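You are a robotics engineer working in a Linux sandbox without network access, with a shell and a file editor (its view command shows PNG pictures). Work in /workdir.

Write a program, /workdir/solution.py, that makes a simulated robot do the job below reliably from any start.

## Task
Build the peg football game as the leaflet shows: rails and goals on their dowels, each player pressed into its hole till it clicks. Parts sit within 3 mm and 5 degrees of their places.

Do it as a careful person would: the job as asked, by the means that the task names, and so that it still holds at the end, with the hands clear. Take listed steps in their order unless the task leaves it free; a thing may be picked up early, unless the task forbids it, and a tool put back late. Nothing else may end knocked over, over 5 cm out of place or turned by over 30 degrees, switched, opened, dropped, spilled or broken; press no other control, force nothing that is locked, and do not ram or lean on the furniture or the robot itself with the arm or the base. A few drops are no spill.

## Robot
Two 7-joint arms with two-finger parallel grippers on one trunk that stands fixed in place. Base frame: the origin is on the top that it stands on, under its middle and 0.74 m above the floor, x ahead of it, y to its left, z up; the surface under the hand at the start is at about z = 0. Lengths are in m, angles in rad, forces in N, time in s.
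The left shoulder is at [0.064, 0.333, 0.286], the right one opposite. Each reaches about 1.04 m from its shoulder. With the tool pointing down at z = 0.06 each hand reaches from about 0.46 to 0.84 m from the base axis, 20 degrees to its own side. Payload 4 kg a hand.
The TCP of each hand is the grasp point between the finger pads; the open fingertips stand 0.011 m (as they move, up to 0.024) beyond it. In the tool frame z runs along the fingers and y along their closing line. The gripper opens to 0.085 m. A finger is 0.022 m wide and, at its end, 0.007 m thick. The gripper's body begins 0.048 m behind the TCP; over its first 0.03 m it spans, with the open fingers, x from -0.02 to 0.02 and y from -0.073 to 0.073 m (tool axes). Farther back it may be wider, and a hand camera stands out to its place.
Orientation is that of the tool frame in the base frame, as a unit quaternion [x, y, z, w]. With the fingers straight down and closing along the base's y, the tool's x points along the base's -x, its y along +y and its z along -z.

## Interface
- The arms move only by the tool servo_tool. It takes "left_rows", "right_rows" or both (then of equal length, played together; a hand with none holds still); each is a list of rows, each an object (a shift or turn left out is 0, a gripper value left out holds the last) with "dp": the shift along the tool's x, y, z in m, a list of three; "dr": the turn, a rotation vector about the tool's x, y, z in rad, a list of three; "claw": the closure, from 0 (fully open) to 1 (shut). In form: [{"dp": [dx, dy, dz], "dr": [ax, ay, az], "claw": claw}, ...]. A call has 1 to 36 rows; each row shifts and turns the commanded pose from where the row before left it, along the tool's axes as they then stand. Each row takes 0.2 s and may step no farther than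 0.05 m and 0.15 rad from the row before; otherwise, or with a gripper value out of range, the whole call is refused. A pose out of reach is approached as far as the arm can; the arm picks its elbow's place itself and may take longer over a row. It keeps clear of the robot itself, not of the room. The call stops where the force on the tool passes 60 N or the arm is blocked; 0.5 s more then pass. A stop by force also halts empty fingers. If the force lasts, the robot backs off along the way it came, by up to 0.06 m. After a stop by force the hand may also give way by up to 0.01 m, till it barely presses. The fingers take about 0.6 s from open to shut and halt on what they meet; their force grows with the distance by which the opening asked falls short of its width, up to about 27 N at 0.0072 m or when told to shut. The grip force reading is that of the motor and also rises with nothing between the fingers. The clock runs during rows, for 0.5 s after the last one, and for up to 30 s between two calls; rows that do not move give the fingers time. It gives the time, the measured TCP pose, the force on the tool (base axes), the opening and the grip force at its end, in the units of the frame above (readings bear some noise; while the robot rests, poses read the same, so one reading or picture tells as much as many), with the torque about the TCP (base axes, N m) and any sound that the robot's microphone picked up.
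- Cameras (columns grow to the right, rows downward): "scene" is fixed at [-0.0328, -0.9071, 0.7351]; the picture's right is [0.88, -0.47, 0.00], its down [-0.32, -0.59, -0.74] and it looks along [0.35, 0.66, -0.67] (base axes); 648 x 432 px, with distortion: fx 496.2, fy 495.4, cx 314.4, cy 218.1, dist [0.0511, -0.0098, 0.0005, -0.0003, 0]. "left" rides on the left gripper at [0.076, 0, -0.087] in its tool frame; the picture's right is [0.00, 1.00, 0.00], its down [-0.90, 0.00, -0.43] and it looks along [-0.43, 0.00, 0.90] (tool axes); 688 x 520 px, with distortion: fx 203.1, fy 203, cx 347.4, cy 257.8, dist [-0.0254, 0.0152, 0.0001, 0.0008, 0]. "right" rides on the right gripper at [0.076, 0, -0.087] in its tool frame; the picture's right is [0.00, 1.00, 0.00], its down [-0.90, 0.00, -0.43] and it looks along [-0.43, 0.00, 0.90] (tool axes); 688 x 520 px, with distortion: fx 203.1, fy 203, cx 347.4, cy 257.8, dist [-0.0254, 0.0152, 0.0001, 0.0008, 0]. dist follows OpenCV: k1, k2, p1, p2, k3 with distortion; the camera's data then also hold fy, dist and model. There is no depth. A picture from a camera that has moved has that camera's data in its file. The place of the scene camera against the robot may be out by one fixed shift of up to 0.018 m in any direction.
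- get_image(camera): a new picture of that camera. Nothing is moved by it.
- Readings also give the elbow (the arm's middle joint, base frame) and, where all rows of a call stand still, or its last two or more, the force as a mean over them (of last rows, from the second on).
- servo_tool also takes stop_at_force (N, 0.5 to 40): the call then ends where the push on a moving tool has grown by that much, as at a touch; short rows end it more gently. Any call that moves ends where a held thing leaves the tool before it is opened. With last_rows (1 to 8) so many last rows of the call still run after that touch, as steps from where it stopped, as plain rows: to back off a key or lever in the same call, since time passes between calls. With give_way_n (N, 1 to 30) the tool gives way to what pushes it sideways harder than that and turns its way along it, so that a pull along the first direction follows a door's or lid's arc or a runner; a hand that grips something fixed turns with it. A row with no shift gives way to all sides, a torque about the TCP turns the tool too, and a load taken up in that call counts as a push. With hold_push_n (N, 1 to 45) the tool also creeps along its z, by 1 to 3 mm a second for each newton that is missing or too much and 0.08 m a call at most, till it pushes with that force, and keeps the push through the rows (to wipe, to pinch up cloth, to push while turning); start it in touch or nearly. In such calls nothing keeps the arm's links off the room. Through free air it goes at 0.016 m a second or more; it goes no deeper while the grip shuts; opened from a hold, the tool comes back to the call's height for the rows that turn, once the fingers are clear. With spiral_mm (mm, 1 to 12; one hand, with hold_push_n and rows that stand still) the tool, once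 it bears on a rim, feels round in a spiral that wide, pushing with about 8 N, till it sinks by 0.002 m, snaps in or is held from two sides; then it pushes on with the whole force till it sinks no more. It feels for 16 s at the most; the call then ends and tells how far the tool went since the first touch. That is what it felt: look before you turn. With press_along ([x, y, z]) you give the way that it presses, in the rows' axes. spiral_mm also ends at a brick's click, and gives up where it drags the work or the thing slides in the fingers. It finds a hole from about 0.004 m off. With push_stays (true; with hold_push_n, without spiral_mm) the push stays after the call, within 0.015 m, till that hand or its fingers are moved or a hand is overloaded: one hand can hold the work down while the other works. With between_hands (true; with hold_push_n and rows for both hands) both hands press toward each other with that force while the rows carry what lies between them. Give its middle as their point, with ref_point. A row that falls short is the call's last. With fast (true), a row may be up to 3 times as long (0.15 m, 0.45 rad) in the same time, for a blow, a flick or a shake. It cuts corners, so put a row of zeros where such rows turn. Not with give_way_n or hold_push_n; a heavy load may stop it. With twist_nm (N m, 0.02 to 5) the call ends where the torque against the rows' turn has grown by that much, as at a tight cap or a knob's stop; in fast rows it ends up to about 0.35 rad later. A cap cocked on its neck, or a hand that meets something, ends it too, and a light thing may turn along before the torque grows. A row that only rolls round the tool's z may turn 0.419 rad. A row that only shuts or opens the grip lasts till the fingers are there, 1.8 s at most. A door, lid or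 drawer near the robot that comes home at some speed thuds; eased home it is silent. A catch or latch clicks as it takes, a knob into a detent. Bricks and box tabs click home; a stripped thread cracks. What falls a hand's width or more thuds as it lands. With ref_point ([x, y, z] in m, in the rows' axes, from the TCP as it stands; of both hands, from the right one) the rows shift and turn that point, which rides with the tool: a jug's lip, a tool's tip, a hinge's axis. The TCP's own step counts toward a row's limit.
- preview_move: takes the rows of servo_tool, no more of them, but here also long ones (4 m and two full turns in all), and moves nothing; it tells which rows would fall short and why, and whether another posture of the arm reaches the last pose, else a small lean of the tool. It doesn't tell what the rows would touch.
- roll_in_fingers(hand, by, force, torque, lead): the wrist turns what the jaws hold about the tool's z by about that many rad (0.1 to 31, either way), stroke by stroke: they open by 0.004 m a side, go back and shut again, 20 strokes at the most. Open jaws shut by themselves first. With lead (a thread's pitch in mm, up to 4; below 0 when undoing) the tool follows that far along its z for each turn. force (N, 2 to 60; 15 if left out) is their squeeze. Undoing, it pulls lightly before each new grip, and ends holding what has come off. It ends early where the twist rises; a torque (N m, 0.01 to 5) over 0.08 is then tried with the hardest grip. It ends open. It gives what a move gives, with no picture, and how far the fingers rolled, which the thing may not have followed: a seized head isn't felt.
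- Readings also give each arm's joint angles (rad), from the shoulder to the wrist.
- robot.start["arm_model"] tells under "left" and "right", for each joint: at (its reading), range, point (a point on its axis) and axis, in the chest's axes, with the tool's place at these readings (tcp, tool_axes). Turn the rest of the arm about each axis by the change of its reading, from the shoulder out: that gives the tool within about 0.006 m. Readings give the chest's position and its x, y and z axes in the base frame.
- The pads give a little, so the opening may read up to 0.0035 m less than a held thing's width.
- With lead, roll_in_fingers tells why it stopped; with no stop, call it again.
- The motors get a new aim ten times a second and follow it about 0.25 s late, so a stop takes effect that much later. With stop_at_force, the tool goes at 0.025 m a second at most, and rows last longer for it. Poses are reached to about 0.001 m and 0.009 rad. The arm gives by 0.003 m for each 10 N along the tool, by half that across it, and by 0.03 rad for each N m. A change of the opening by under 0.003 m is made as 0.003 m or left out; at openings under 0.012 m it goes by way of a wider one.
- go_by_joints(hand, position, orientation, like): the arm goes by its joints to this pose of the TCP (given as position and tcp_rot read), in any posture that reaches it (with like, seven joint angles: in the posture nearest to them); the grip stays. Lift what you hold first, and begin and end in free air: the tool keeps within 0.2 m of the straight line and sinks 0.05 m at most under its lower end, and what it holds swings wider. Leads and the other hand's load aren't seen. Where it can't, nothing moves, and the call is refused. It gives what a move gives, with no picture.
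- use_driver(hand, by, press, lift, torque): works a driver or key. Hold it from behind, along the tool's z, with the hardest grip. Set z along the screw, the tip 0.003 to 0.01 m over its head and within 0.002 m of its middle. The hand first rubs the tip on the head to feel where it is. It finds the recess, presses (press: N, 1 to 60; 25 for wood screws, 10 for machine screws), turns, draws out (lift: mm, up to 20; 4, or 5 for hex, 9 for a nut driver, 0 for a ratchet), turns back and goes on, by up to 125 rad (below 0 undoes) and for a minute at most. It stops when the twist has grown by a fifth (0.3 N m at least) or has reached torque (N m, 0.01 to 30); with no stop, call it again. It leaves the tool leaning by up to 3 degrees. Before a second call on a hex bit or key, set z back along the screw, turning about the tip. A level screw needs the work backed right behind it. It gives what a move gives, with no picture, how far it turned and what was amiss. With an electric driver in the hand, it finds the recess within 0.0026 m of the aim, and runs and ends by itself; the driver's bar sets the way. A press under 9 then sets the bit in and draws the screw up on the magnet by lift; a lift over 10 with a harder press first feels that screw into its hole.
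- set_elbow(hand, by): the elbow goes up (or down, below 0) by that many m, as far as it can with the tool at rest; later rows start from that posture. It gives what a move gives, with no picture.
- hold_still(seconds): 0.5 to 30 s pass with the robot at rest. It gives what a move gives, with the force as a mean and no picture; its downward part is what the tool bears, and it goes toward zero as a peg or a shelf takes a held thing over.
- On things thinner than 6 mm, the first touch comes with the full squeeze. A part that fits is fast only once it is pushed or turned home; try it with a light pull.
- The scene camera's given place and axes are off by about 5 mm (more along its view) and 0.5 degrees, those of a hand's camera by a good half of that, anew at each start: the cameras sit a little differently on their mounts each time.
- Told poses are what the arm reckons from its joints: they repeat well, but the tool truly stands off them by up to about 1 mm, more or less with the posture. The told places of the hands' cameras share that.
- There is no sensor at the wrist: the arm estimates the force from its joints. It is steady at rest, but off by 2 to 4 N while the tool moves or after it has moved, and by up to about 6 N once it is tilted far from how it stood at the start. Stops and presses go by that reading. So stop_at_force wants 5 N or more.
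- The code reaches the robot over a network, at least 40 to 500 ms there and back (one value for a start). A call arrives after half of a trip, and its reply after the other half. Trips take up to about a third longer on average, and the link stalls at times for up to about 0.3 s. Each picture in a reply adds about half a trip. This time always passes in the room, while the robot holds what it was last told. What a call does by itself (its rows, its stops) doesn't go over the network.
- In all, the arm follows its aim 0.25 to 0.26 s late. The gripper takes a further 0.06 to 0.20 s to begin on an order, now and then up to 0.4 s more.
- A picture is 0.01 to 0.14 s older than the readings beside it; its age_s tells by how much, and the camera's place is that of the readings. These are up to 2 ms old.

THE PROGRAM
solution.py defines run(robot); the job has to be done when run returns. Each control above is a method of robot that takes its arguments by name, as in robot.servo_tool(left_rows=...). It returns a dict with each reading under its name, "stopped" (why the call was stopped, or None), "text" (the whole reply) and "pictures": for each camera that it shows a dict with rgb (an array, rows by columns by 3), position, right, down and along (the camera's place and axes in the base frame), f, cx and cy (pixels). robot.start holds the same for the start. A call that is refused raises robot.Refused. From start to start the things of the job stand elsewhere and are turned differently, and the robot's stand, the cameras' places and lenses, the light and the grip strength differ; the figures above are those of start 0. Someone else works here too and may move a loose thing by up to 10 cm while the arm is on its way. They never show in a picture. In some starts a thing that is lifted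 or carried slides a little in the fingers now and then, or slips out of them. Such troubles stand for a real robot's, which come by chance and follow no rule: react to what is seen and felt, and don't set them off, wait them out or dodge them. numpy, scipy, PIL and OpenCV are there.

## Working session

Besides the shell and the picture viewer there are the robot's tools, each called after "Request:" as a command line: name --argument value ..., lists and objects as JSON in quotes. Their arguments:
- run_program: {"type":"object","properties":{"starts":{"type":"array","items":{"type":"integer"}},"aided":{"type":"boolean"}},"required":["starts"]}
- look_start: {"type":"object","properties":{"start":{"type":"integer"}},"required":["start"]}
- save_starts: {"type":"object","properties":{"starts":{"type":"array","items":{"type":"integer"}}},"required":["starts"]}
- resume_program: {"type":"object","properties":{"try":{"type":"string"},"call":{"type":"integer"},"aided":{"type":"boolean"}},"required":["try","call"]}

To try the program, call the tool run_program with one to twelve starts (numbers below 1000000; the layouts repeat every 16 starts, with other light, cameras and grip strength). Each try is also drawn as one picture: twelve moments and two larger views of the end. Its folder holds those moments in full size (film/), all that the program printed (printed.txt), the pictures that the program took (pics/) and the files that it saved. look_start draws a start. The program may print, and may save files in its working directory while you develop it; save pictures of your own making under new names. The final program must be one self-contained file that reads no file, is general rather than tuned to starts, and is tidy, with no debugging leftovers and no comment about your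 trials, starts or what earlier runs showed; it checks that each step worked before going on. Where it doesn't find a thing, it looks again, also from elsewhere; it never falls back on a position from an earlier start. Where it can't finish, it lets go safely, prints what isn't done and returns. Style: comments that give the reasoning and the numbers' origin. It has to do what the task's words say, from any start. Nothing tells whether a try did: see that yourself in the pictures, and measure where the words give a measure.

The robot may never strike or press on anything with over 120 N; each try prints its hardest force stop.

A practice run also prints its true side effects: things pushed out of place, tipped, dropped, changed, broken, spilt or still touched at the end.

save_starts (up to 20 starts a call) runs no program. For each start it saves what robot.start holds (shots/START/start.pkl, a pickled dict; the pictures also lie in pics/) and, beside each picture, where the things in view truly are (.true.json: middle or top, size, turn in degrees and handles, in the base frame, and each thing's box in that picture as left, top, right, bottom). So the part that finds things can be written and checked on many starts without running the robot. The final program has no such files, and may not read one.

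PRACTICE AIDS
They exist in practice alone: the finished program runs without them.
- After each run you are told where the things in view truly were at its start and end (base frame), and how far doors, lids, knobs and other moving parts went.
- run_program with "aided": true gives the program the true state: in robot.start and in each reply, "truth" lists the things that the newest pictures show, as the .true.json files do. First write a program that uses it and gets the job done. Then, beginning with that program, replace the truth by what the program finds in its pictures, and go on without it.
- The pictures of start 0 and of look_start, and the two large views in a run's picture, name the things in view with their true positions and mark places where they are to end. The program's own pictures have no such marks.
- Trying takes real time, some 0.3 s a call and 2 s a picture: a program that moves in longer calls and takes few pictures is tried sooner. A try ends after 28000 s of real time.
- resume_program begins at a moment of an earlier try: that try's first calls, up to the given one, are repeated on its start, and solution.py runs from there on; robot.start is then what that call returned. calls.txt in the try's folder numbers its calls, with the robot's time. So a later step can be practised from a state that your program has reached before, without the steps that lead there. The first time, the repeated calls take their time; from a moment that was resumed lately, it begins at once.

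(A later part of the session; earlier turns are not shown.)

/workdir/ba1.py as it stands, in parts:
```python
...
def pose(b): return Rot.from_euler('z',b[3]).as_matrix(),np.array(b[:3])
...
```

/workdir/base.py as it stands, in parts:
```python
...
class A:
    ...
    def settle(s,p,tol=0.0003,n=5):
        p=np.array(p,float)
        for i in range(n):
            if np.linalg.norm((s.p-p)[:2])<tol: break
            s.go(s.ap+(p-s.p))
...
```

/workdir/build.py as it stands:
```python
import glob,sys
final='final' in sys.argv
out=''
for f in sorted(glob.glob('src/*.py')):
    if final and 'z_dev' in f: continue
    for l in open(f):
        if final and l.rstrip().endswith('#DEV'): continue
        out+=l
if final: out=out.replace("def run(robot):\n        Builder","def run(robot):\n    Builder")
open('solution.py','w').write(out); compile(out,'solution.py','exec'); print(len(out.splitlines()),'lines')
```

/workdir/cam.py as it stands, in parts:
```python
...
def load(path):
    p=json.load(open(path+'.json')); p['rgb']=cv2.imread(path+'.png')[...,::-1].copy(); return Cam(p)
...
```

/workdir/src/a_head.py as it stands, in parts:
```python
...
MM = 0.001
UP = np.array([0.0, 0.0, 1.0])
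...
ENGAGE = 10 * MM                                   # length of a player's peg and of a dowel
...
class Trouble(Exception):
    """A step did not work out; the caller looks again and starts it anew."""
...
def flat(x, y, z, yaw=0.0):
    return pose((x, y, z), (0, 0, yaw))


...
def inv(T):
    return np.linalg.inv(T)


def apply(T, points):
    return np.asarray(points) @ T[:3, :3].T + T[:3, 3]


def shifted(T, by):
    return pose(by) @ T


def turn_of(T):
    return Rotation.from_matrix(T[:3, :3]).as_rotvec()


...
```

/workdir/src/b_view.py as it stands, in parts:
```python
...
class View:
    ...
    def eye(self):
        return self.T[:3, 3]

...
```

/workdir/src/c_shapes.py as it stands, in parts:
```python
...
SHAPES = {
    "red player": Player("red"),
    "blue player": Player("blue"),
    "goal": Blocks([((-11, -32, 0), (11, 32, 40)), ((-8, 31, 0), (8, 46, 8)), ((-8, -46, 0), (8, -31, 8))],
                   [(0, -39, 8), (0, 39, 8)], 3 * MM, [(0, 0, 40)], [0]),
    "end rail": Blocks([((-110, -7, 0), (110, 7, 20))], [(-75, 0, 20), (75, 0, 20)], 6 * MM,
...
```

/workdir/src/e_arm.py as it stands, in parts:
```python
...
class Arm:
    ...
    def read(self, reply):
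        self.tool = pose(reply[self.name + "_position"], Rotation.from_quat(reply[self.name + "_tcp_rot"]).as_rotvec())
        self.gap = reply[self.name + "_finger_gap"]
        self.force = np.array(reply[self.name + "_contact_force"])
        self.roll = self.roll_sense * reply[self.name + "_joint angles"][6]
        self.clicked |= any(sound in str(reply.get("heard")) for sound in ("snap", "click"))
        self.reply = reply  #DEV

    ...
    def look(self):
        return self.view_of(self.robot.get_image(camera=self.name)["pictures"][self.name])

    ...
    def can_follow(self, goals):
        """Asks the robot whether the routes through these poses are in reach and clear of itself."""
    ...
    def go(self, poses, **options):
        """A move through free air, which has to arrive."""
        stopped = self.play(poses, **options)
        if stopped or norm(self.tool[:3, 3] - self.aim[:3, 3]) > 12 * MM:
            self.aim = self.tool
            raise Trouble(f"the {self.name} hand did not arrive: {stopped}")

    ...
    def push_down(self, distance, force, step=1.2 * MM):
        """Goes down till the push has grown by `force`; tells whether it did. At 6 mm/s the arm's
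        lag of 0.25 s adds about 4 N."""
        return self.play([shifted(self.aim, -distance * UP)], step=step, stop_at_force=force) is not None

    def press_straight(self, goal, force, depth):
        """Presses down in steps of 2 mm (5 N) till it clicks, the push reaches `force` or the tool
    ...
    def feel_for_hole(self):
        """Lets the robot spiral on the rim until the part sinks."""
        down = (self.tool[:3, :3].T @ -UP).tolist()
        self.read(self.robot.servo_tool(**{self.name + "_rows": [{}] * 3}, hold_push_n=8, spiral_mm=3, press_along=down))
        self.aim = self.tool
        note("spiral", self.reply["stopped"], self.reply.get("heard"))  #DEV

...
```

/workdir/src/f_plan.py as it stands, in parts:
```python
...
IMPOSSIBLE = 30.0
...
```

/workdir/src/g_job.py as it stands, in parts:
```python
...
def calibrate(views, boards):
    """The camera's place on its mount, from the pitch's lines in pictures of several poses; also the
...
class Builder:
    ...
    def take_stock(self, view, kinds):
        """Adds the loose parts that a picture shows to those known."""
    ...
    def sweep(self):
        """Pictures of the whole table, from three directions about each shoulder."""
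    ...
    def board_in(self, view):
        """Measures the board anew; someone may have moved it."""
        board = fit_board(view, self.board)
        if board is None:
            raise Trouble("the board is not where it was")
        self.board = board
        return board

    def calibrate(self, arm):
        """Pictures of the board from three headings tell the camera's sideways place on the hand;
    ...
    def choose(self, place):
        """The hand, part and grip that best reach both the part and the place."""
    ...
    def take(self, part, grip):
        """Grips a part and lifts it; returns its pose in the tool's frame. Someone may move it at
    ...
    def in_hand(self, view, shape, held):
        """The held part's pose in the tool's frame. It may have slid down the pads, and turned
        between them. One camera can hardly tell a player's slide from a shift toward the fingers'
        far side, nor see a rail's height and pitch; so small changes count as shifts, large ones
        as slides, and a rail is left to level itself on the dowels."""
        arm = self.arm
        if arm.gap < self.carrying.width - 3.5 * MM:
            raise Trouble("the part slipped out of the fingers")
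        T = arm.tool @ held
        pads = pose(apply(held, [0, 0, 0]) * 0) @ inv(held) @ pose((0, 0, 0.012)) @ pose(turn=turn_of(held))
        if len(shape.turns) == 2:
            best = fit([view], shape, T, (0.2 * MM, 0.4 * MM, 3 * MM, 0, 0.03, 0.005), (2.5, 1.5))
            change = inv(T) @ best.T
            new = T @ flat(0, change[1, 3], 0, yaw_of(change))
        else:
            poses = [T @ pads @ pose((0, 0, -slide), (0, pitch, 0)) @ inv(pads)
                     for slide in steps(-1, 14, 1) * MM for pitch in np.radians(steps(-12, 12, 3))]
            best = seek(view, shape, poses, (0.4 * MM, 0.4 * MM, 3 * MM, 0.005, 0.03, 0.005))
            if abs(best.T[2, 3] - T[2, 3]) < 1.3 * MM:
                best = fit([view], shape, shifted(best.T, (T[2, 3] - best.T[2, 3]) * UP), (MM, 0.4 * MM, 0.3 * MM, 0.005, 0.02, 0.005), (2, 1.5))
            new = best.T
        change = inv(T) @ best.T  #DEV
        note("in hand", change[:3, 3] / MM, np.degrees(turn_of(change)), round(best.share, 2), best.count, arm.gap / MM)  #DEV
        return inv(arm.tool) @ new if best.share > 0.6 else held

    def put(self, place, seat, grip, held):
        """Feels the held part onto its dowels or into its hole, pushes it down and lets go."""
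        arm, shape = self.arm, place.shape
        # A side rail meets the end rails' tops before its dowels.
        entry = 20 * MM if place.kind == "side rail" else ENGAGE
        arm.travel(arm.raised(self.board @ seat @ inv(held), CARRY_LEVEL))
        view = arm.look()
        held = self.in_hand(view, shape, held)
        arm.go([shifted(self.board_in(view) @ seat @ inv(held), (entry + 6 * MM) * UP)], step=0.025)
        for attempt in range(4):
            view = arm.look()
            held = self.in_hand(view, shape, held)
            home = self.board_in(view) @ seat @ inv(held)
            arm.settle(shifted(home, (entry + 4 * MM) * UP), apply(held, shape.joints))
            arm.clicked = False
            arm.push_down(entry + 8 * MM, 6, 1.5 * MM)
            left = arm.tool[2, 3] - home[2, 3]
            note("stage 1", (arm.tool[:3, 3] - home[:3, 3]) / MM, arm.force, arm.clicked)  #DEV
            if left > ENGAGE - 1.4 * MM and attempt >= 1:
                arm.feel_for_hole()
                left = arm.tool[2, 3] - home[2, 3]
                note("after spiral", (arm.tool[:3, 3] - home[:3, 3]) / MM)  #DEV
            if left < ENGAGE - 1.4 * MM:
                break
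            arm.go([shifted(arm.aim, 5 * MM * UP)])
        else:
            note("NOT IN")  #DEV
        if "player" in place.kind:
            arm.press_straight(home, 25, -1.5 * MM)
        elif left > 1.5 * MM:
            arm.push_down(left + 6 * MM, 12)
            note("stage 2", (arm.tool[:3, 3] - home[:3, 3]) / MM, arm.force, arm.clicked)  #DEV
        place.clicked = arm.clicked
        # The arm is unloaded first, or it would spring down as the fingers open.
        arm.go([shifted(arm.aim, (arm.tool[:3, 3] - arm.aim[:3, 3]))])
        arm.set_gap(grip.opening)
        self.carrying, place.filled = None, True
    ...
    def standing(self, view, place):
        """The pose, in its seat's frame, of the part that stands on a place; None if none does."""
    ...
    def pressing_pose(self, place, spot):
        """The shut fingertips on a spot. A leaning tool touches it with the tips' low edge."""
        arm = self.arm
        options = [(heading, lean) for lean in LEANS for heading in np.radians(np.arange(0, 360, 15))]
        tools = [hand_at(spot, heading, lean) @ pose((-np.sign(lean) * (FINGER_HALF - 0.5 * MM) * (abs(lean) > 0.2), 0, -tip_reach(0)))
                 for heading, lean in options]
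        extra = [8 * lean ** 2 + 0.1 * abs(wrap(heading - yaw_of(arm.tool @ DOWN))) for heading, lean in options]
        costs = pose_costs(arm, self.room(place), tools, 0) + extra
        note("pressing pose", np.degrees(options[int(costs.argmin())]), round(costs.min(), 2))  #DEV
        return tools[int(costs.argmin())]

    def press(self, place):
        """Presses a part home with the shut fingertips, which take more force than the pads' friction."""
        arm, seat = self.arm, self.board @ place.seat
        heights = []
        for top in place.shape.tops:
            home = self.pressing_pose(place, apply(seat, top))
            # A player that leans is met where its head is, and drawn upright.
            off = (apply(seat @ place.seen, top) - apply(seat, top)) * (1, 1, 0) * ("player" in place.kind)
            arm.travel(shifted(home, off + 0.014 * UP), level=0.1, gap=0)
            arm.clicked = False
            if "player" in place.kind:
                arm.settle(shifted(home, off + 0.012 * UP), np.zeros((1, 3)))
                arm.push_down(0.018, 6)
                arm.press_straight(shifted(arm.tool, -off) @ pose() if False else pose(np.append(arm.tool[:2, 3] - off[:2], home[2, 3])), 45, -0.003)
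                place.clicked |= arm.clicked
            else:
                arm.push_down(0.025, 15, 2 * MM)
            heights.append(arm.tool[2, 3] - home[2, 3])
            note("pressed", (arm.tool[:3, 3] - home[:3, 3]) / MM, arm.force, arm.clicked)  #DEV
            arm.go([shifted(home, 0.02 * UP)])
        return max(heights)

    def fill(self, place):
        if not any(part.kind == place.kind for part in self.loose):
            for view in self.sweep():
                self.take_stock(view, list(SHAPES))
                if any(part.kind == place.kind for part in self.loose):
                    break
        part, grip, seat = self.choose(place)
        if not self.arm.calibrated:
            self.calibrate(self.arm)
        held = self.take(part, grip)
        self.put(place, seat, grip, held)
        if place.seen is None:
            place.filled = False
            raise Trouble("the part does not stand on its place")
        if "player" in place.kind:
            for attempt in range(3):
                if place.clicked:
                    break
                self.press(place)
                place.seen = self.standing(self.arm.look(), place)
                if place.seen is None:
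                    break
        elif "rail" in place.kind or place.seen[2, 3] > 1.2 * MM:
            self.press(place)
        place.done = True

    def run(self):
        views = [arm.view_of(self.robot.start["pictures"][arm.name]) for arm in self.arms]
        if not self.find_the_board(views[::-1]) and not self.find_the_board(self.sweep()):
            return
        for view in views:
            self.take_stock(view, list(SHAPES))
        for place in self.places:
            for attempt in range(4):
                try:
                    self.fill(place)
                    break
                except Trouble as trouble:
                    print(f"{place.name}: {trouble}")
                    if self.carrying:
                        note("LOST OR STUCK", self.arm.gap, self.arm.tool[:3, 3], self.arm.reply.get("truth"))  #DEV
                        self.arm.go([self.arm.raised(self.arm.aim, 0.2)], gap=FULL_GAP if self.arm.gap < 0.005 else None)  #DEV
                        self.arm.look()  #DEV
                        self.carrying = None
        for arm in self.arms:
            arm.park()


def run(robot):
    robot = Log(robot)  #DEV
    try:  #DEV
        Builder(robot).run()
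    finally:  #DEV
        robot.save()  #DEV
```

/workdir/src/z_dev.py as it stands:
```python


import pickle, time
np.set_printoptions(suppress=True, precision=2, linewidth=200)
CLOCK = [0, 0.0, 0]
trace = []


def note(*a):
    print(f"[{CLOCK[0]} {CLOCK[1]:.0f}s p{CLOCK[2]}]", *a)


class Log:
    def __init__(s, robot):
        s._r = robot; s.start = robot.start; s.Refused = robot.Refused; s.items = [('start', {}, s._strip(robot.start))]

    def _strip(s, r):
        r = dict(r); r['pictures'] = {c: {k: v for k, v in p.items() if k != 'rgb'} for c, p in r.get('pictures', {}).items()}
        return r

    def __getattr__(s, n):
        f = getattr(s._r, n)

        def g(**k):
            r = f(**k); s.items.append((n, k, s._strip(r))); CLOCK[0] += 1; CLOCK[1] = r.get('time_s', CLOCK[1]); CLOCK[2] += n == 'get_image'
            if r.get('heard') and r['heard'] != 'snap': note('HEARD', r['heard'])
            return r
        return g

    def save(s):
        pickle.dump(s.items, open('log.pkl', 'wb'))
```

View /workdir/runs/010_start17/film.png

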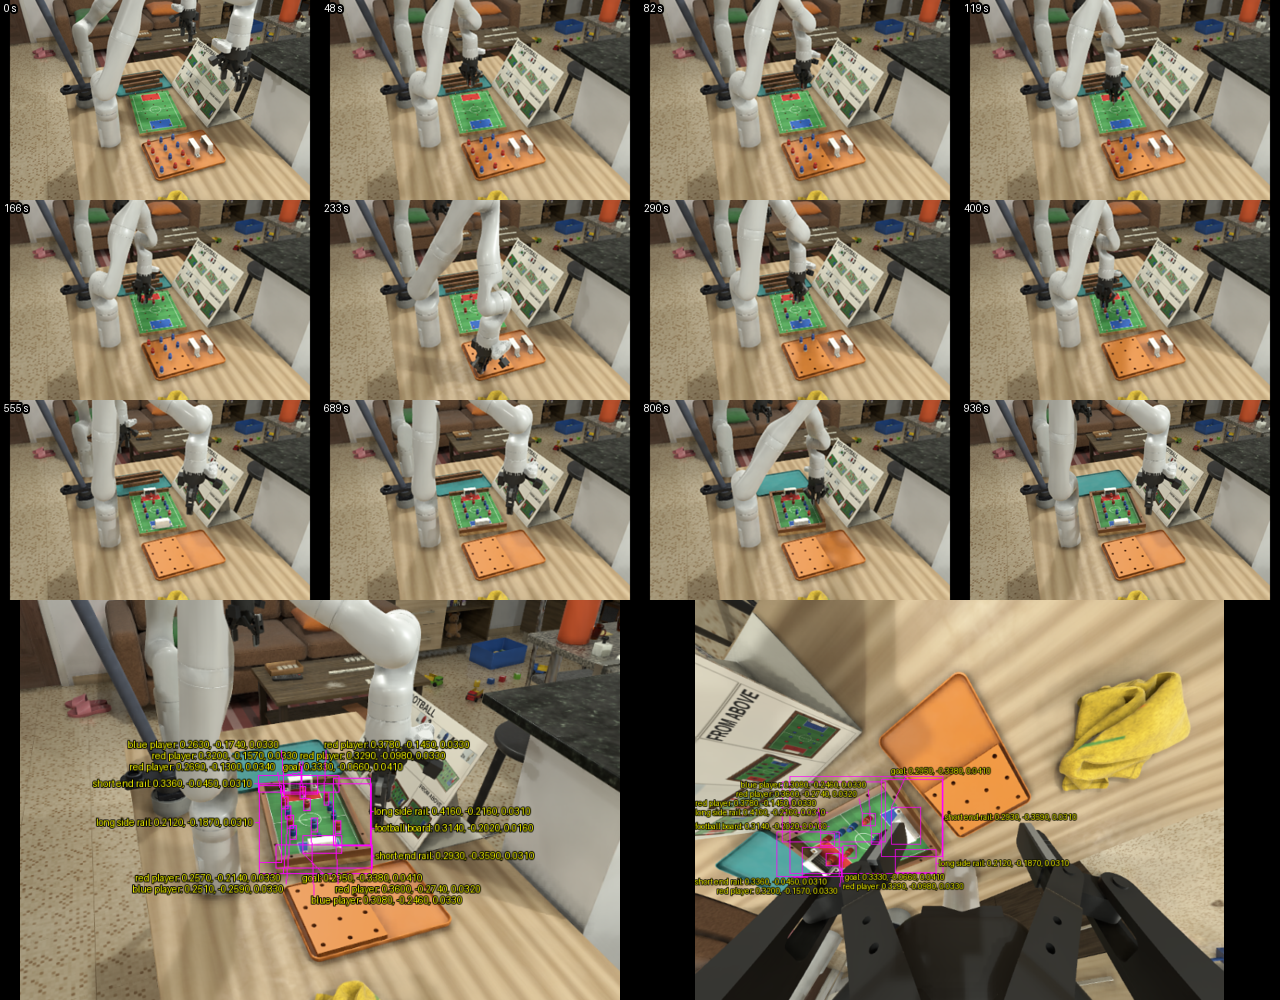

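View /workdir/runs/010_start26/film.png

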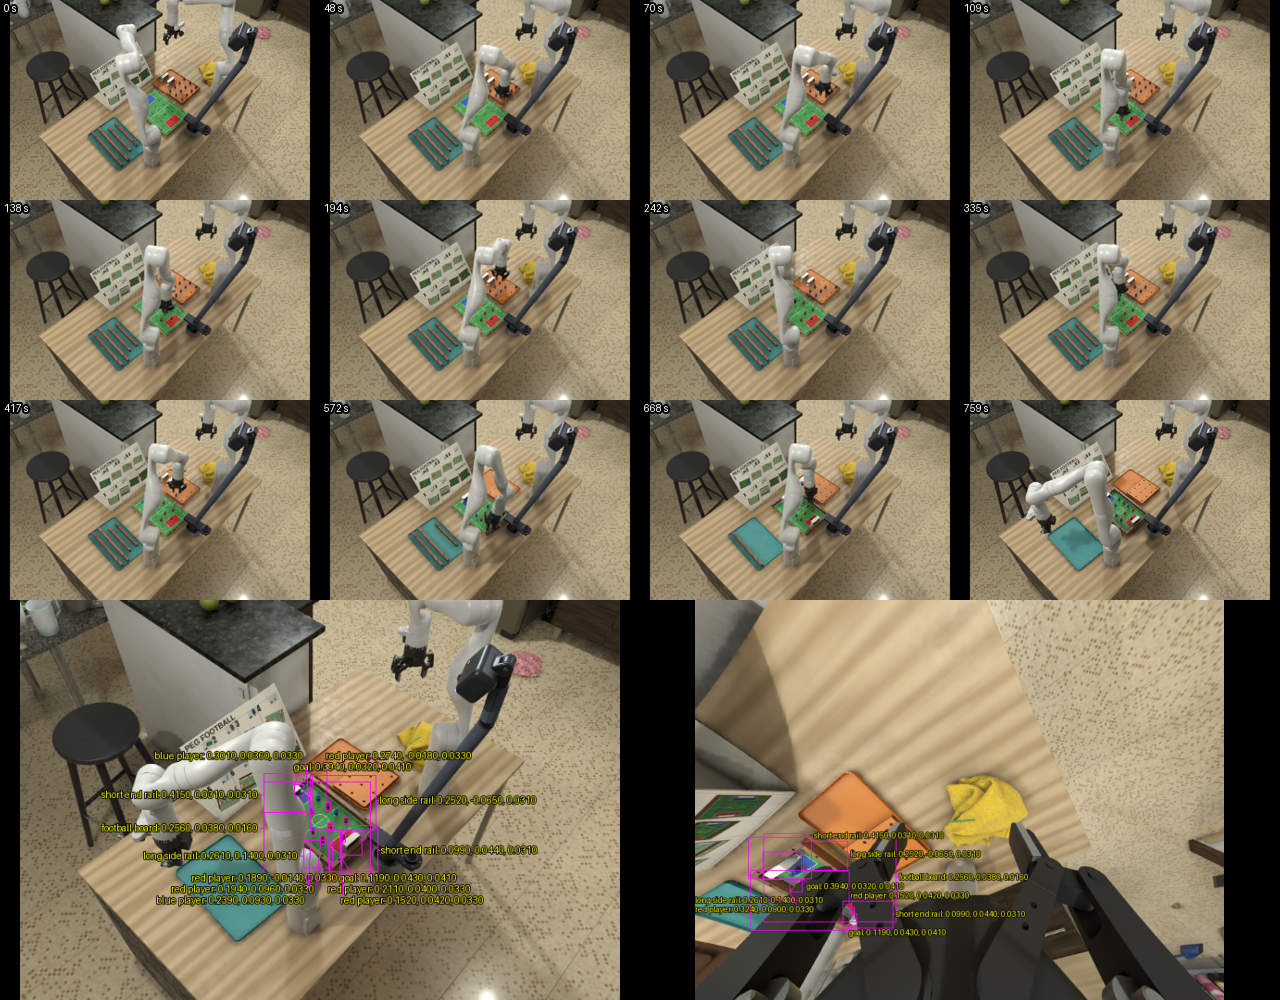

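```bash
cd /workdir && cat rp.py tr.py slip.py exp.py x1.py; python3 - <<'E'
import pickle,numpy as np
for r in ('010_start17','010_start26'):
    it=pickle.load(open(f'runs/{r}/log.pkl','rb'))
    last=[x for x in it if x[2].get('truth')][-1]
    for i in range(len(it)-1,0,-1):
        t=it[i][2].get('truth')
        if t and len(t)>=15: break
    print(r,i)
    for x in t: print({k:v for k,v in x.items() if k not in('box','size','handles')})
E
```

```text
import glob,pickle,json,sys,re
exec(''.join(open(f).read() for f in sorted(glob.glob('src/[a-z]_*.py'))))
NM={'short end rail':'end rail','long side rail':'side rail'}
class Run:
    def __init__(s,run):
        s.d=d=glob.glob(f'runs/{run}_*')[0]; s.L=L=pickle.load(open(d+'/log.pkl','rb'))
        s.F=[f for f in sorted(glob.glob(d+'/pics/*.png'),key=lambda f:int(f.split('/')[-1].split('_')[0])) if not f.split('/')[-1].startswith('000_')]
        s.mounts=[(int(m[0]),pose(np.array(m[1].split(),float)*MM,np.radians(np.array(m[2].split(),float)))) for m in re.findall(r'\[(\d+) \d+s p\d+\] mount \[(.*?)\] \[(.*?)\]',open(d+'/printed.txt').read())]
        s.P=[]; last=L[0][2]; s.mount={'left':np.eye(4),'right':np.eye(4)}
        for i,(n,k,r) in enumerate(L):
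            if 'right_position' in r: last=r
            if n=='get_image': s.P.append((i,k['camera'],r,last))
            for c,M in s.mounts:
                if c==i: s.mount[s.P[-1][1]]=M
    def view(s,p):
        i,h,r,last=s.P[p-1]; pic=dict(r['pictures'][h]); pic['rgb']=cv2.imread(s.F[p-1])[...,::-1]
        if h=='scene': return View(pic)
        T=pose(last[h+'_position'],Rotation.from_quat(last[h+'_tcp_rot']).as_rotvec())
        return View(pic,s.mount[h],T,last[h+'_finger_gap'])
    def truth(s,p,kind=''):
        return [t for t in s.P[p-1][2].get('truth',[]) if kind in NM.get(t['name'],t['name'])]
def draw(view,shape,T,half=40,scale=5,reach=1.5,at=None,label=''):
    pts,al=shape.contour(apply(inv(T),view.eye)); pts,al=apply(T,pts),al@T[:3,:3].T
    c=np.round(view.project(T[:3,3]+0.015*UP) if at is None else at).astype(int)
    hx,hy=(half,half) if np.isscalar(half) else half
    im=cv2.getRectSubPix(view.rgb,(2*hx+1,2*hy+1),(float(c[0]),float(c[1]))); im=cv2.resize(np.clip(255*(im/255)**0.7,0,255).astype(np.uint8),None,fx=scale,fy=scale,interpolation=cv2.INTER_CUBIC)[...,::-1].copy()
    seen=view.sees(pts)
    if seen.any():
      good,uv,n=shape.measure(view,pts[seen],al[seen],reach); pr=view.project(pts[seen])
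      for p,u,g in zip(pr,uv,good):
        ok=g and norm(p-u)<0.9
        cv2.circle(im,tuple(np.round((p-c+(hx,hy)+0.5)*scale-0.5).astype(int).tolist()),1,(0,255,0) if ok else (255,0,255),-1)
    cv2.putText(im,label,(4,16),0,0.5,(0,255,255),1)
    return im
def sheet(ims,name='v/a.png'):
    n=max(1,min(len(ims),1400//ims[0].shape[1])); ims=list(ims)
    while len(ims)%n: ims.append(ims[0]*0)
    cv2.imwrite(name,np.vstack([np.hstack(ims[k:k+n]) for k in range(0,len(ims),n)]))
import pickle,sys,glob,numpy as np
d=glob.glob(f'runs/{sys.argv[1]}_*')[0]; L=pickle.load(open(d+'/log.pkl','rb'))
for i in map(int,sys.argv[3:]):
    n,k,r=L[i]; print(i,n,r.get('time_s'))
    for t in r.get('truth',[]):
        if sys.argv[2] in t['name']: print('   ',{a:b for a,b in t.items() if a not in('box','size')})
"""changes of the held thing's true pose in the tool frame"""
import pickle,sys,glob
exec(open('src/a_head.py').read())
np.set_printoptions(suppress=True,precision=1,linewidth=200)
for run in sys.argv[1:]:
  d=glob.glob(f'runs/{run}_*')[0]; L=pickle.load(open(d+'/log.pkl','rb')); print(d)
  for h in ('right','left'):
    prev=None
    for i,(n,k,r) in enumerate(L):
        if n!='servo_tool' or h+'_rows' not in k or 'truth' not in r: continue
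        T=pose(r[h+'_position'],Rotation.from_quat(r[h+'_tcp_rot']).as_rotvec())
        shut=r[h+'_grasp_force']>12
        c=[(norm(np.array(t['centre'])-T[:3,3]),t) for t in r['truth'] if 'board' not in t['name']]
        if prev is not None and not 'x' in sys.argv:
            c=[(norm(apply(inv(T),t['centre'])-prev[0]),t) for _,t in c if t['name']==prev[1]]
        if not shut or not c: prev=None; continue
        dist,t=min(c,key=lambda a:a[0])
        if prev is None and (dist>0.09 or r[h+'_finger_gap']<0.005): continue
        p=apply(inv(T),t['centre'])
        if prev is not None and (norm(p-prev[0])>0.002 or abs(t['tilt']-prev[2])>=2):
            print(' ',i,h,t['name'],'moved',(p-prev[0])/MM,'tilt',prev[2],'->',t['tilt'],'z',T[2,3].round(3),'gap',r[h+'_finger_gap'],'rows',len(k[h+'_rows']),[x for x in k if 'rows' not in x],(r['stopped'] or '')[:90],r.get('heard') or '')
        prev=(p,t['name'],t['tilt']) if r[h+'_finger_gap']>0.005 else None
"""python3 exp.py RUN file.py : solution.py = sources + experiment(b) with the arm model of that run"""
import sys,glob,pickle,subprocess
subprocess.run(['python3','build.py'])
d=glob.glob(f'runs/{sys.argv[1]}_*')[0]; L=pickle.load(open(d+'/log.pkl','rb'))
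s=open('solution.py').read()+'\n'+open(sys.argv[2]).read()+f'''

def run(robot):
    robot = Log(robot)
    robot.start = dict(robot.start, arm_model={L[0][2]['arm_model']!r})
    robot.start["chest position"] = {L[0][2]['chest position']!r}
    try:
        experiment(Builder(robot))
    finally:
        robot.save()
'''
open('solution.py','w').write(s); compile(s,'s','exec')
def tr(a,p):
    T=[t for t in a.reply.get('truth',[]) if 'player' in t['name'] and norm(np.array(t['centre'][:2])-p[:2])<0.01]
    return [(t['centre'],t['tilt'],t['foot_top_z']) for t in T]
def experiment(b):
    a=b.arms[0]; b.arm=a; a.mount=pose(np.array([1.02,-0.58,3.29])*MM,np.radians([-0.1,-0.16,-0.01]))
    b.board=flat(0.323,-0.206,0.022,np.radians(98.4)); b.board_in(a.look())
    for spot,off in (((20,-55),(-1.4,-0.8)),((-45,0),(-0.5,0.8))):
        p=apply(b.board,np.array([*spot,32.9])*MM)
        tool=hand_at(p,0.4)@pose((0,0,-tip_reach(0)))
        a.travel(shifted(tool,0.012*UP),level=0.1,gap=0); a.look()
        a.settle(shifted(tool,0.006*UP),np.zeros((1,3)))
        def say(t): note(t,(a.tool[:3,3]-tool[:3,3])/MM,a.reply['right_contact_force'],a.reply.get('heard'),tr(a,p))
        a.play([shifted(tool,1*MM*UP)],step=0.002); say('on')
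        for z in (0,0,0,0,0,0,0,0,2,2,2,2,2,2,2,2,2,2):
            e=(tool[:3,3]+np.array([*off,0])*MM-a.tool[:3,3])*(1,1,0)
            st=a.play([shifted(a.aim,e-z*MM*UP)],step=0.002); say(z)
            if st or a.tool[2,3]-tool[2,3]<0.001: break
        a.go([shifted(a.aim,0.03*UP)]); say('up')
010_start17 649
{'name': 'football board', 'centre': [0.314, -0.202, 0.016], 'yaw': -98.0, 'tilt': 0, 'foot_top_z': [0.0, 0.032]}
{'name': 'long side rail', 'centre': [0.416, -0.216, 0.031], 'yaw': 82.0, 'tilt': 0, 'foot_top_z': [0.021, 0.041]}
{'name': 'short end rail', 'centre': [0.293, -0.359, 0.031], 'yaw': 172.0, 'tilt': 0, 'foot_top_z': [0.021, 0.041]}
{'name': 'goal', 'centre': [0.333, -0.066, 0.041], 'yaw': 82.0, 'tilt': 0, 'foot_top_z': [0.021, 0.061]}
{'name': 'long side rail', 'centre': [0.212, -0.187, 0.031], 'yaw': 82.0, 'tilt': 0, 'foot_top_z': [0.021, 0.041]}
{'name': 'short end rail', 'centre': [0.336, -0.045, 0.031], 'yaw': -8.0, 'tilt': 0, 'foot_top_z': [0.021, 0.041]}
{'name': 'goal', 'centre': [0.295, -0.338, 0.041], 'yaw': -98.0, 'tilt': 0, 'foot_top_z': [0.021, 0.061]}
{'name': 'red player', 'centre': [0.329, -0.098, 0.033], 'yaw': -8.0, 'tilt': 0, 'foot_top_z': [0.011, 0.054]}
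{'name': 'red player', 'centre': [0.32, -0.157, 0.033], 'yaw': 6.0, 'tilt': 0, 'foot_top_z': [0.011, 0.054]}
{'name': 'red player', 'centre': [0.269, -0.13, 0.034], 'yaw': 4.0, 'tilt': 0, 'foot_top_z': [0.012, 0.055]}
{'name': 'red player', 'centre': [0.378, -0.145, 0.033], 'yaw': -23.0, 'tilt': 0, 'foot_top_z': [0.011, 0.054]}
{'name': 'red player', 'centre': [0.36, -0.274, 0.032], 'yaw': -52.0, 'tilt': 0, 'foot_top_z': [0.011, 0.054]}
{'name': 'red player', 'centre': [0.257, -0.214, 0.033], 'yaw': -24.0, 'tilt': 0, 'foot_top_z': [0.011, 0.054]}
{'name': 'blue player', 'centre': [0.263, -0.174, 0.033], 'yaw': -21.0, 'tilt': 2, 'foot_top_z': [0.011, 0.055]}
{'name': 'blue player', 'centre': [0.251, -0.259, 0.033], 'yaw': -53.0, 'tilt': 0, 'foot_top_z': [0.011, 0.054]}
{'name': 'blue player', 'centre': [0.308, -0.246, 0.033], 'yaw': -38.0, 'tilt': 0, 'foot_top_z': [0.011, 0.054]}
010_start26 533
{'name': 'football board', 'centre': [0.256, 0.038, 0.016], 'yaw': -2.0, 'tilt': 0, 'foot_top_z': [0.0, 0.032]}
{'name': 'long side rail', 'centre': [0.261, 0.14, 0.031], 'yaw': -2.0, 'tilt': 0, 'foot_top_z': [0.021, 0.041]}
{'name': 'short end rail', 'centre': [0.099, 0.044, 0.031], 'yaw': -92.0, 'tilt': 0, 'foot_top_z': [0.021, 0.041]}
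{'name': 'goal', 'centre': [0.394, 0.032, 0.041], 'yaw': -3.0, 'tilt': 0, 'foot_top_z': [0.021, 0.061]}
{'name': 'long side rail', 'centre': [0.252, -0.065, 0.031], 'yaw': -3.0, 'tilt': 0, 'foot_top_z': [0.021, 0.041]}
{'name': 'short end rail', 'centre': [0.415, 0.031, 0.031], 'yaw': -93.0, 'tilt': 0, 'foot_top_z': [0.021, 0.041]}
{'name': 'goal', 'centre': [0.119, 0.043, 0.041], 'yaw': -2.0, 'tilt': 0, 'foot_top_z': [0.021, 0.061]}
{'name': 'red player', 'centre': [0.324, 0.09, 0.033], 'yaw': -78.0, 'tilt': 0, 'foot_top_z': [0.011, 0.054]}
{'name': 'red player', 'centre': [0.189, -0.014, 0.033], 'yaw': -76.0, 'tilt': 0, 'foot_top_z': [0.012, 0.055]}
{'name': 'red player', 'centre': [0.211, 0.04, 0.033], 'yaw': -74.0, 'tilt': 0, 'foot_top_z': [0.011, 0.054]}
{'name': 'red player', 'centre': [0.274, -0.018, 0.033], 'yaw': -92.0, 'tilt': 0, 'foot_top_z': [0.011, 0.054]}
{'name': 'red player', 'centre': [0.152, 0.042, 0.033], 'yaw': -91.0, 'tilt': 0, 'foot_top_z': [0.011, 0.054]}
{'name': 'red player', 'centre': [0.194, 0.096, 0.033], 'yaw': -76.0, 'tilt': 0, 'foot_top_z': [0.011, 0.054]}
{'name': 'blue player', 'centre': [0.239, 0.093, 0.033], 'yaw': -78.0, 'tilt': 1, 'foot_top_z': [0.012, 0.055]}
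{'name': 'blue player', 'centre': [0.279, 0.092, 0.033], 'yaw': -61.0, 'tilt': 0, 'foot_top_z': [0.011, 0.054]}
{'name': 'blue player', 'centre': [0.301, 0.036, 0.033], 'yaw': -78.0, 'tilt': 0, 'foot_top_z': [0.011, 0.054]}
```

```bash
cd /workdir && python3 slip.py 010 2>&1 | cut -c1-220 | head -40; ls v; ls runs/*/; nproc; free -g
```

```text
runs/010_start26
  33 left red player moved [-0.7  0.1 -0.9] tilt 0 -> 2 z 0.051 gap 0.0149 rows 1 []  
  62 left red player moved [ 0.3  0.4 -0.1] tilt 1 -> 4 z 0.052 gap 0.0149 rows 1 []  
  64 left red player moved [-0.1  0.1 -3.7] tilt 4 -> 4 z 0.048 gap 0.0149 rows 1 []  
  97 left red player moved [-0.4  0.1  0. ] tilt 1 -> 4 z 0.055 gap 0.0149 rows 12 ['stop_at_force'] stopped in row 9 (left hand): the force on the tool changed by as much as was asked; the c 
  120 left red player moved [-0.5 -0.3 -0.5] tilt 0 -> 2 z 0.067 gap 0.0149 rows 3 []  
  130 left red player moved [-0.6  0.5 -1.4] tilt 2 -> 4 z 0.049 gap 0.0149 rows 1 []  snap
  150 left red player moved [ 0.3  0.4 -0.6] tilt 2 -> 0 z 0.063 gap 0.0149 rows 1 []  
  176 left red player moved [ 0.3  0.  -0. ] tilt 0 -> 2 z 0.054 gap 0.0149 rows 12 ['stop_at_force'] stopped in row 10 (left hand): the force on the tool changed by as much as was asked; the  
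  181 left red player moved [0.2 0.4 0.2] tilt 2 -> 4 z 0.052 gap 0.0149 rows 1 []  
  196 left blue player moved [-0.4  0.1 16.1] tilt 0 -> 0 z 0.058 gap 0.0149 rows 4 []  
  197 left blue player moved [  9.1 161.2  65.7] tilt 0 -> 0 z 0.125 gap 0.0149 rows 7 []  
  199 left blue player moved [  0.2  -1.2 -60.7] tilt 0 -> 0 z 0.064 gap 0.0149 rows 3 []  
  201 left blue player moved [-1.4  1.5  0.6] tilt 0 -> 0 z 0.065 gap 0.0149 rows 1 []  
  202 left blue player moved [ 0.  -1.4 -3. ] tilt 0 -> 0 z 0.062 gap 0.0149 rows 1 []  
  206 left blue player moved [  0.5   0.1 -10. ] tilt 0 -> 0 z 0.054 gap 0.0149 rows 12 ['stop_at_force'] stopped in row 9 (left hand): the force on the tool changed by as much as was asked; the c 
  226 left blue player moved [-0.1  0.4 16.1] tilt 0 -> 0 z 0.058 gap 0.0149 rows 4 []  
  227 left blue player moved [ 77.3 185.2  67.9] tilt 0 -> 0 z 0.126 gap 0.0149 rows 10 []  
  229 left blue player moved [  0.3   0.3 -61.1] tilt 0 -> 0 z 0.065 gap 0.0149 rows 3 []  
  231 left blue player moved [ 0.8  0.4 -3.8] tilt 0 -> 0 z 0.063 gap 0.0149 rows 1 []  
  232 left blue player moved [ 0.   0.4 -6.9] tilt 0 -> 0 z 0.056 gap 0.0149 rows 12 ['stop_at_force'] stopped in row 8 (left hand): the force on the tool changed by as much as was asked; the c 
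  243 left blue player moved [ 2.2  0.1 -5.2] tilt 0 -> 0 z 0.046 gap 0.0149 rows 1 []  
  327 left blue player moved [-0.3  0.  -0.3] tilt 0 -> 2 z 0.054 gap 0.0149 rows 12 ['stop_at_force'] stopped in row 9 (left hand): the force on the tool changed by as much as was asked; the c 
  353 left red player moved [ 0.1 -0.5 -7.2] tilt 0 -> 0 z 0.054 gap 0.0149 rows 12 ['stop_at_force'] stopped in row 8 (left hand): the force on the tool changed by as much as was asked; the c 
  359 left red player moved [-0.2 -0.2 -3.5] tilt 0 -> 0 z 0.048 gap 0.0149 rows 1 []  snap
S.npy
a.png
acc.pkl
b.png
he0.npy
left0.png
left1.png
left2.png
left3.png
right0.png
right1.png
right2.png
right3.png
scene0.png
scene1.png
scene2.png
scene3.png
runs/002_start0/:
calls.txt
film.png
printed.txt
solution.py

runs/003_start0/:
calls.txt
film.png
printed.txt
solution.py

runs/004_start0/:
calls.txt
film.png
log.pkl
printed.txt
solution.py

runs/005_start0/:
calls.txt
film.png
printed.txt
solution.py

runs/006_start0/:
calls.txt
film.png
log.pkl
printed.txt
solution.py

runs/007_start0/:
calls.txt
film.png
log.pkl
printed.txt
solution.py

runs/008_start0/:
calls.txt
film.png
log.pkl
printed.txt
solution.py

runs/009_start0/:
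calls.txt
film.png
log.pkl
printed.txt
solution.py

runs/010_start17/:
calls.txt
film.png
log.pkl
printed.txt
solution.py

runs/010_start26/:
calls.txt
film.png
log.pkl
printed.txt
solution.py
2
               total        used        free      shared  buff/cache   available
Mem:               3           0           3           0           0           3
Swap:              0           0           0
```

```bash
cd /workdir && cp -r src src_v2 && python3 - <<'E'
import re
s=open('src/g_job.py').read()
s=s.replace("        pads = pose(apply(held, [0, 0, 0]) * 0) @ inv(held) @ pose((0, 0, 0.012)) @ pose(turn=turn_of(held))\n","        pads = inv(held) @ pose((0, 0, 0.012)) @ pose(turn=turn_of(held))\n")
old=s[s.index("        for attempt in range(4):\n            view = arm.look()\n            held = self.in_hand"):s.index("        if \"player\" in place.kind:\n            arm.press_straight(home, 25")]
new='''        along = iter(np.array([1.2, -1.2, 2.4, -2.4]) * MM)
        shift, misses = 0.0, 0
        for attempt in range(8):
            view = arm.look()
            held = self.in_hand(view, shape, held)
            home = self.board_in(view) @ seat @ flat(shift, 0, 0) @ inv(held)
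            arm.settle(shifted(home, (entry + 4 * MM) * UP if attempt == 0 else (left + 5 * MM) * UP), apply(held, shape.joints))
            arm.clicked = False
            arm.push_down(entry + 8 * MM, 6, 1.5 * MM)
            left = arm.tool[2, 3] - home[2, 3]
            note("stage 1", (arm.tool[:3, 3] - home[:3, 3]) / MM, arm.force, arm.clicked, arm.reply[arm.name + "_ft_torque"])  #DEV
            if left < ENGAGE - 1.4 * MM:
                break
            further = next(along, None) if place.kind == "side rail" and left > ENGAGE + MM else None
            misses += further is None
            shift = shift if further is None else further
            if misses >= 2:
                arm.feel_for_hole()
                left = arm.tool[2, 3] - home[2, 3]
                note("after spiral", (arm.tool[:3, 3] - home[:3, 3]) / MM)  #DEV
                if left < ENGAGE - 1.4 * MM or misses >= 4:
                    break
            arm.go([shifted(arm.aim, 5 * MM * UP)])
        else:
            note("NOT IN")  #DEV
'''
s=s.replace(old,new)
s=s.replace('''        note("pressing pose", np.degrees(options[int(costs.argmin())]), round(costs.min(), 2))  #DEV
        return tools[int(costs.argmin())]
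''','''        for i in np.argsort(costs)[:60:4]:
            if costs[i] < IMPOSSIBLE and arm.can_follow([tools[i]]):
                note("pressing pose", np.degrees(options[i]), round(costs[i], 2))  #DEV
                return tools[i]
        raise Trouble("no pose to press it")
''')
s=s.replace("shifted(arm.tool, -off) @ pose() if False else pose(","pose(")
s=s.replace("apply(seat @ place.seen, top)","apply(seat @ (np.eye(4) if place.seen is None else place.seen), top)")
old=s[s.index("    def fill(self, place):"):s.index("    def run(self):")]
new='''    def fill(self, place):
        if not place.filled:
            if not any(part.kind == place.kind for part in self.loose):
                for view in self.sweep():
                    self.take_stock(view, list(SHAPES))
                    if any(part.kind == place.kind for part in self.loose):
                        break
            part, grip, seat = self.choose(place)
            if not self.arm.calibrated:
                self.calibrate(self.arm)
            held = self.take(part, grip)
            self.put(place, seat, grip, held)
        if place.seen is None and "rail" not in place.kind:
            place.filled = False
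            raise Trouble("the part does not stand on its place")
        if "player" in place.kind:
            for attempt in range(3):
                if place.clicked:
                    break
                self.press(place)
                place.seen = self.standing(self.arm.look(), place)
                if place.seen is None:
                    break
        elif "rail" in place.kind or place.seen[2, 3] > 1.2 * MM:
            self.press(place)
        place.done = True

'''
s=s.replace(old,new)
s=s.replace('''                        self.arm.look()  #DEV
''','''                        self.arm.look()  #DEV
                        note("TRUTH", *[(t["name"], t["centre"], t["tilt"]) for t in self.arm.reply.get("truth", []) if t["tilt"] > 10])  #DEV
''')
open('src/g_job.py','w').write(s)
s=open('src/z_dev.py').read()
s=s.replace("trace = []","trace = []\nnp.set_printoptions(legacy='1.25')")
open('src/z_dev.py','w').write(s)
E
python3 -c "import numpy; print(numpy.__version__)"; python3 build.py
```

```text
2.3.5
1295 lines
```

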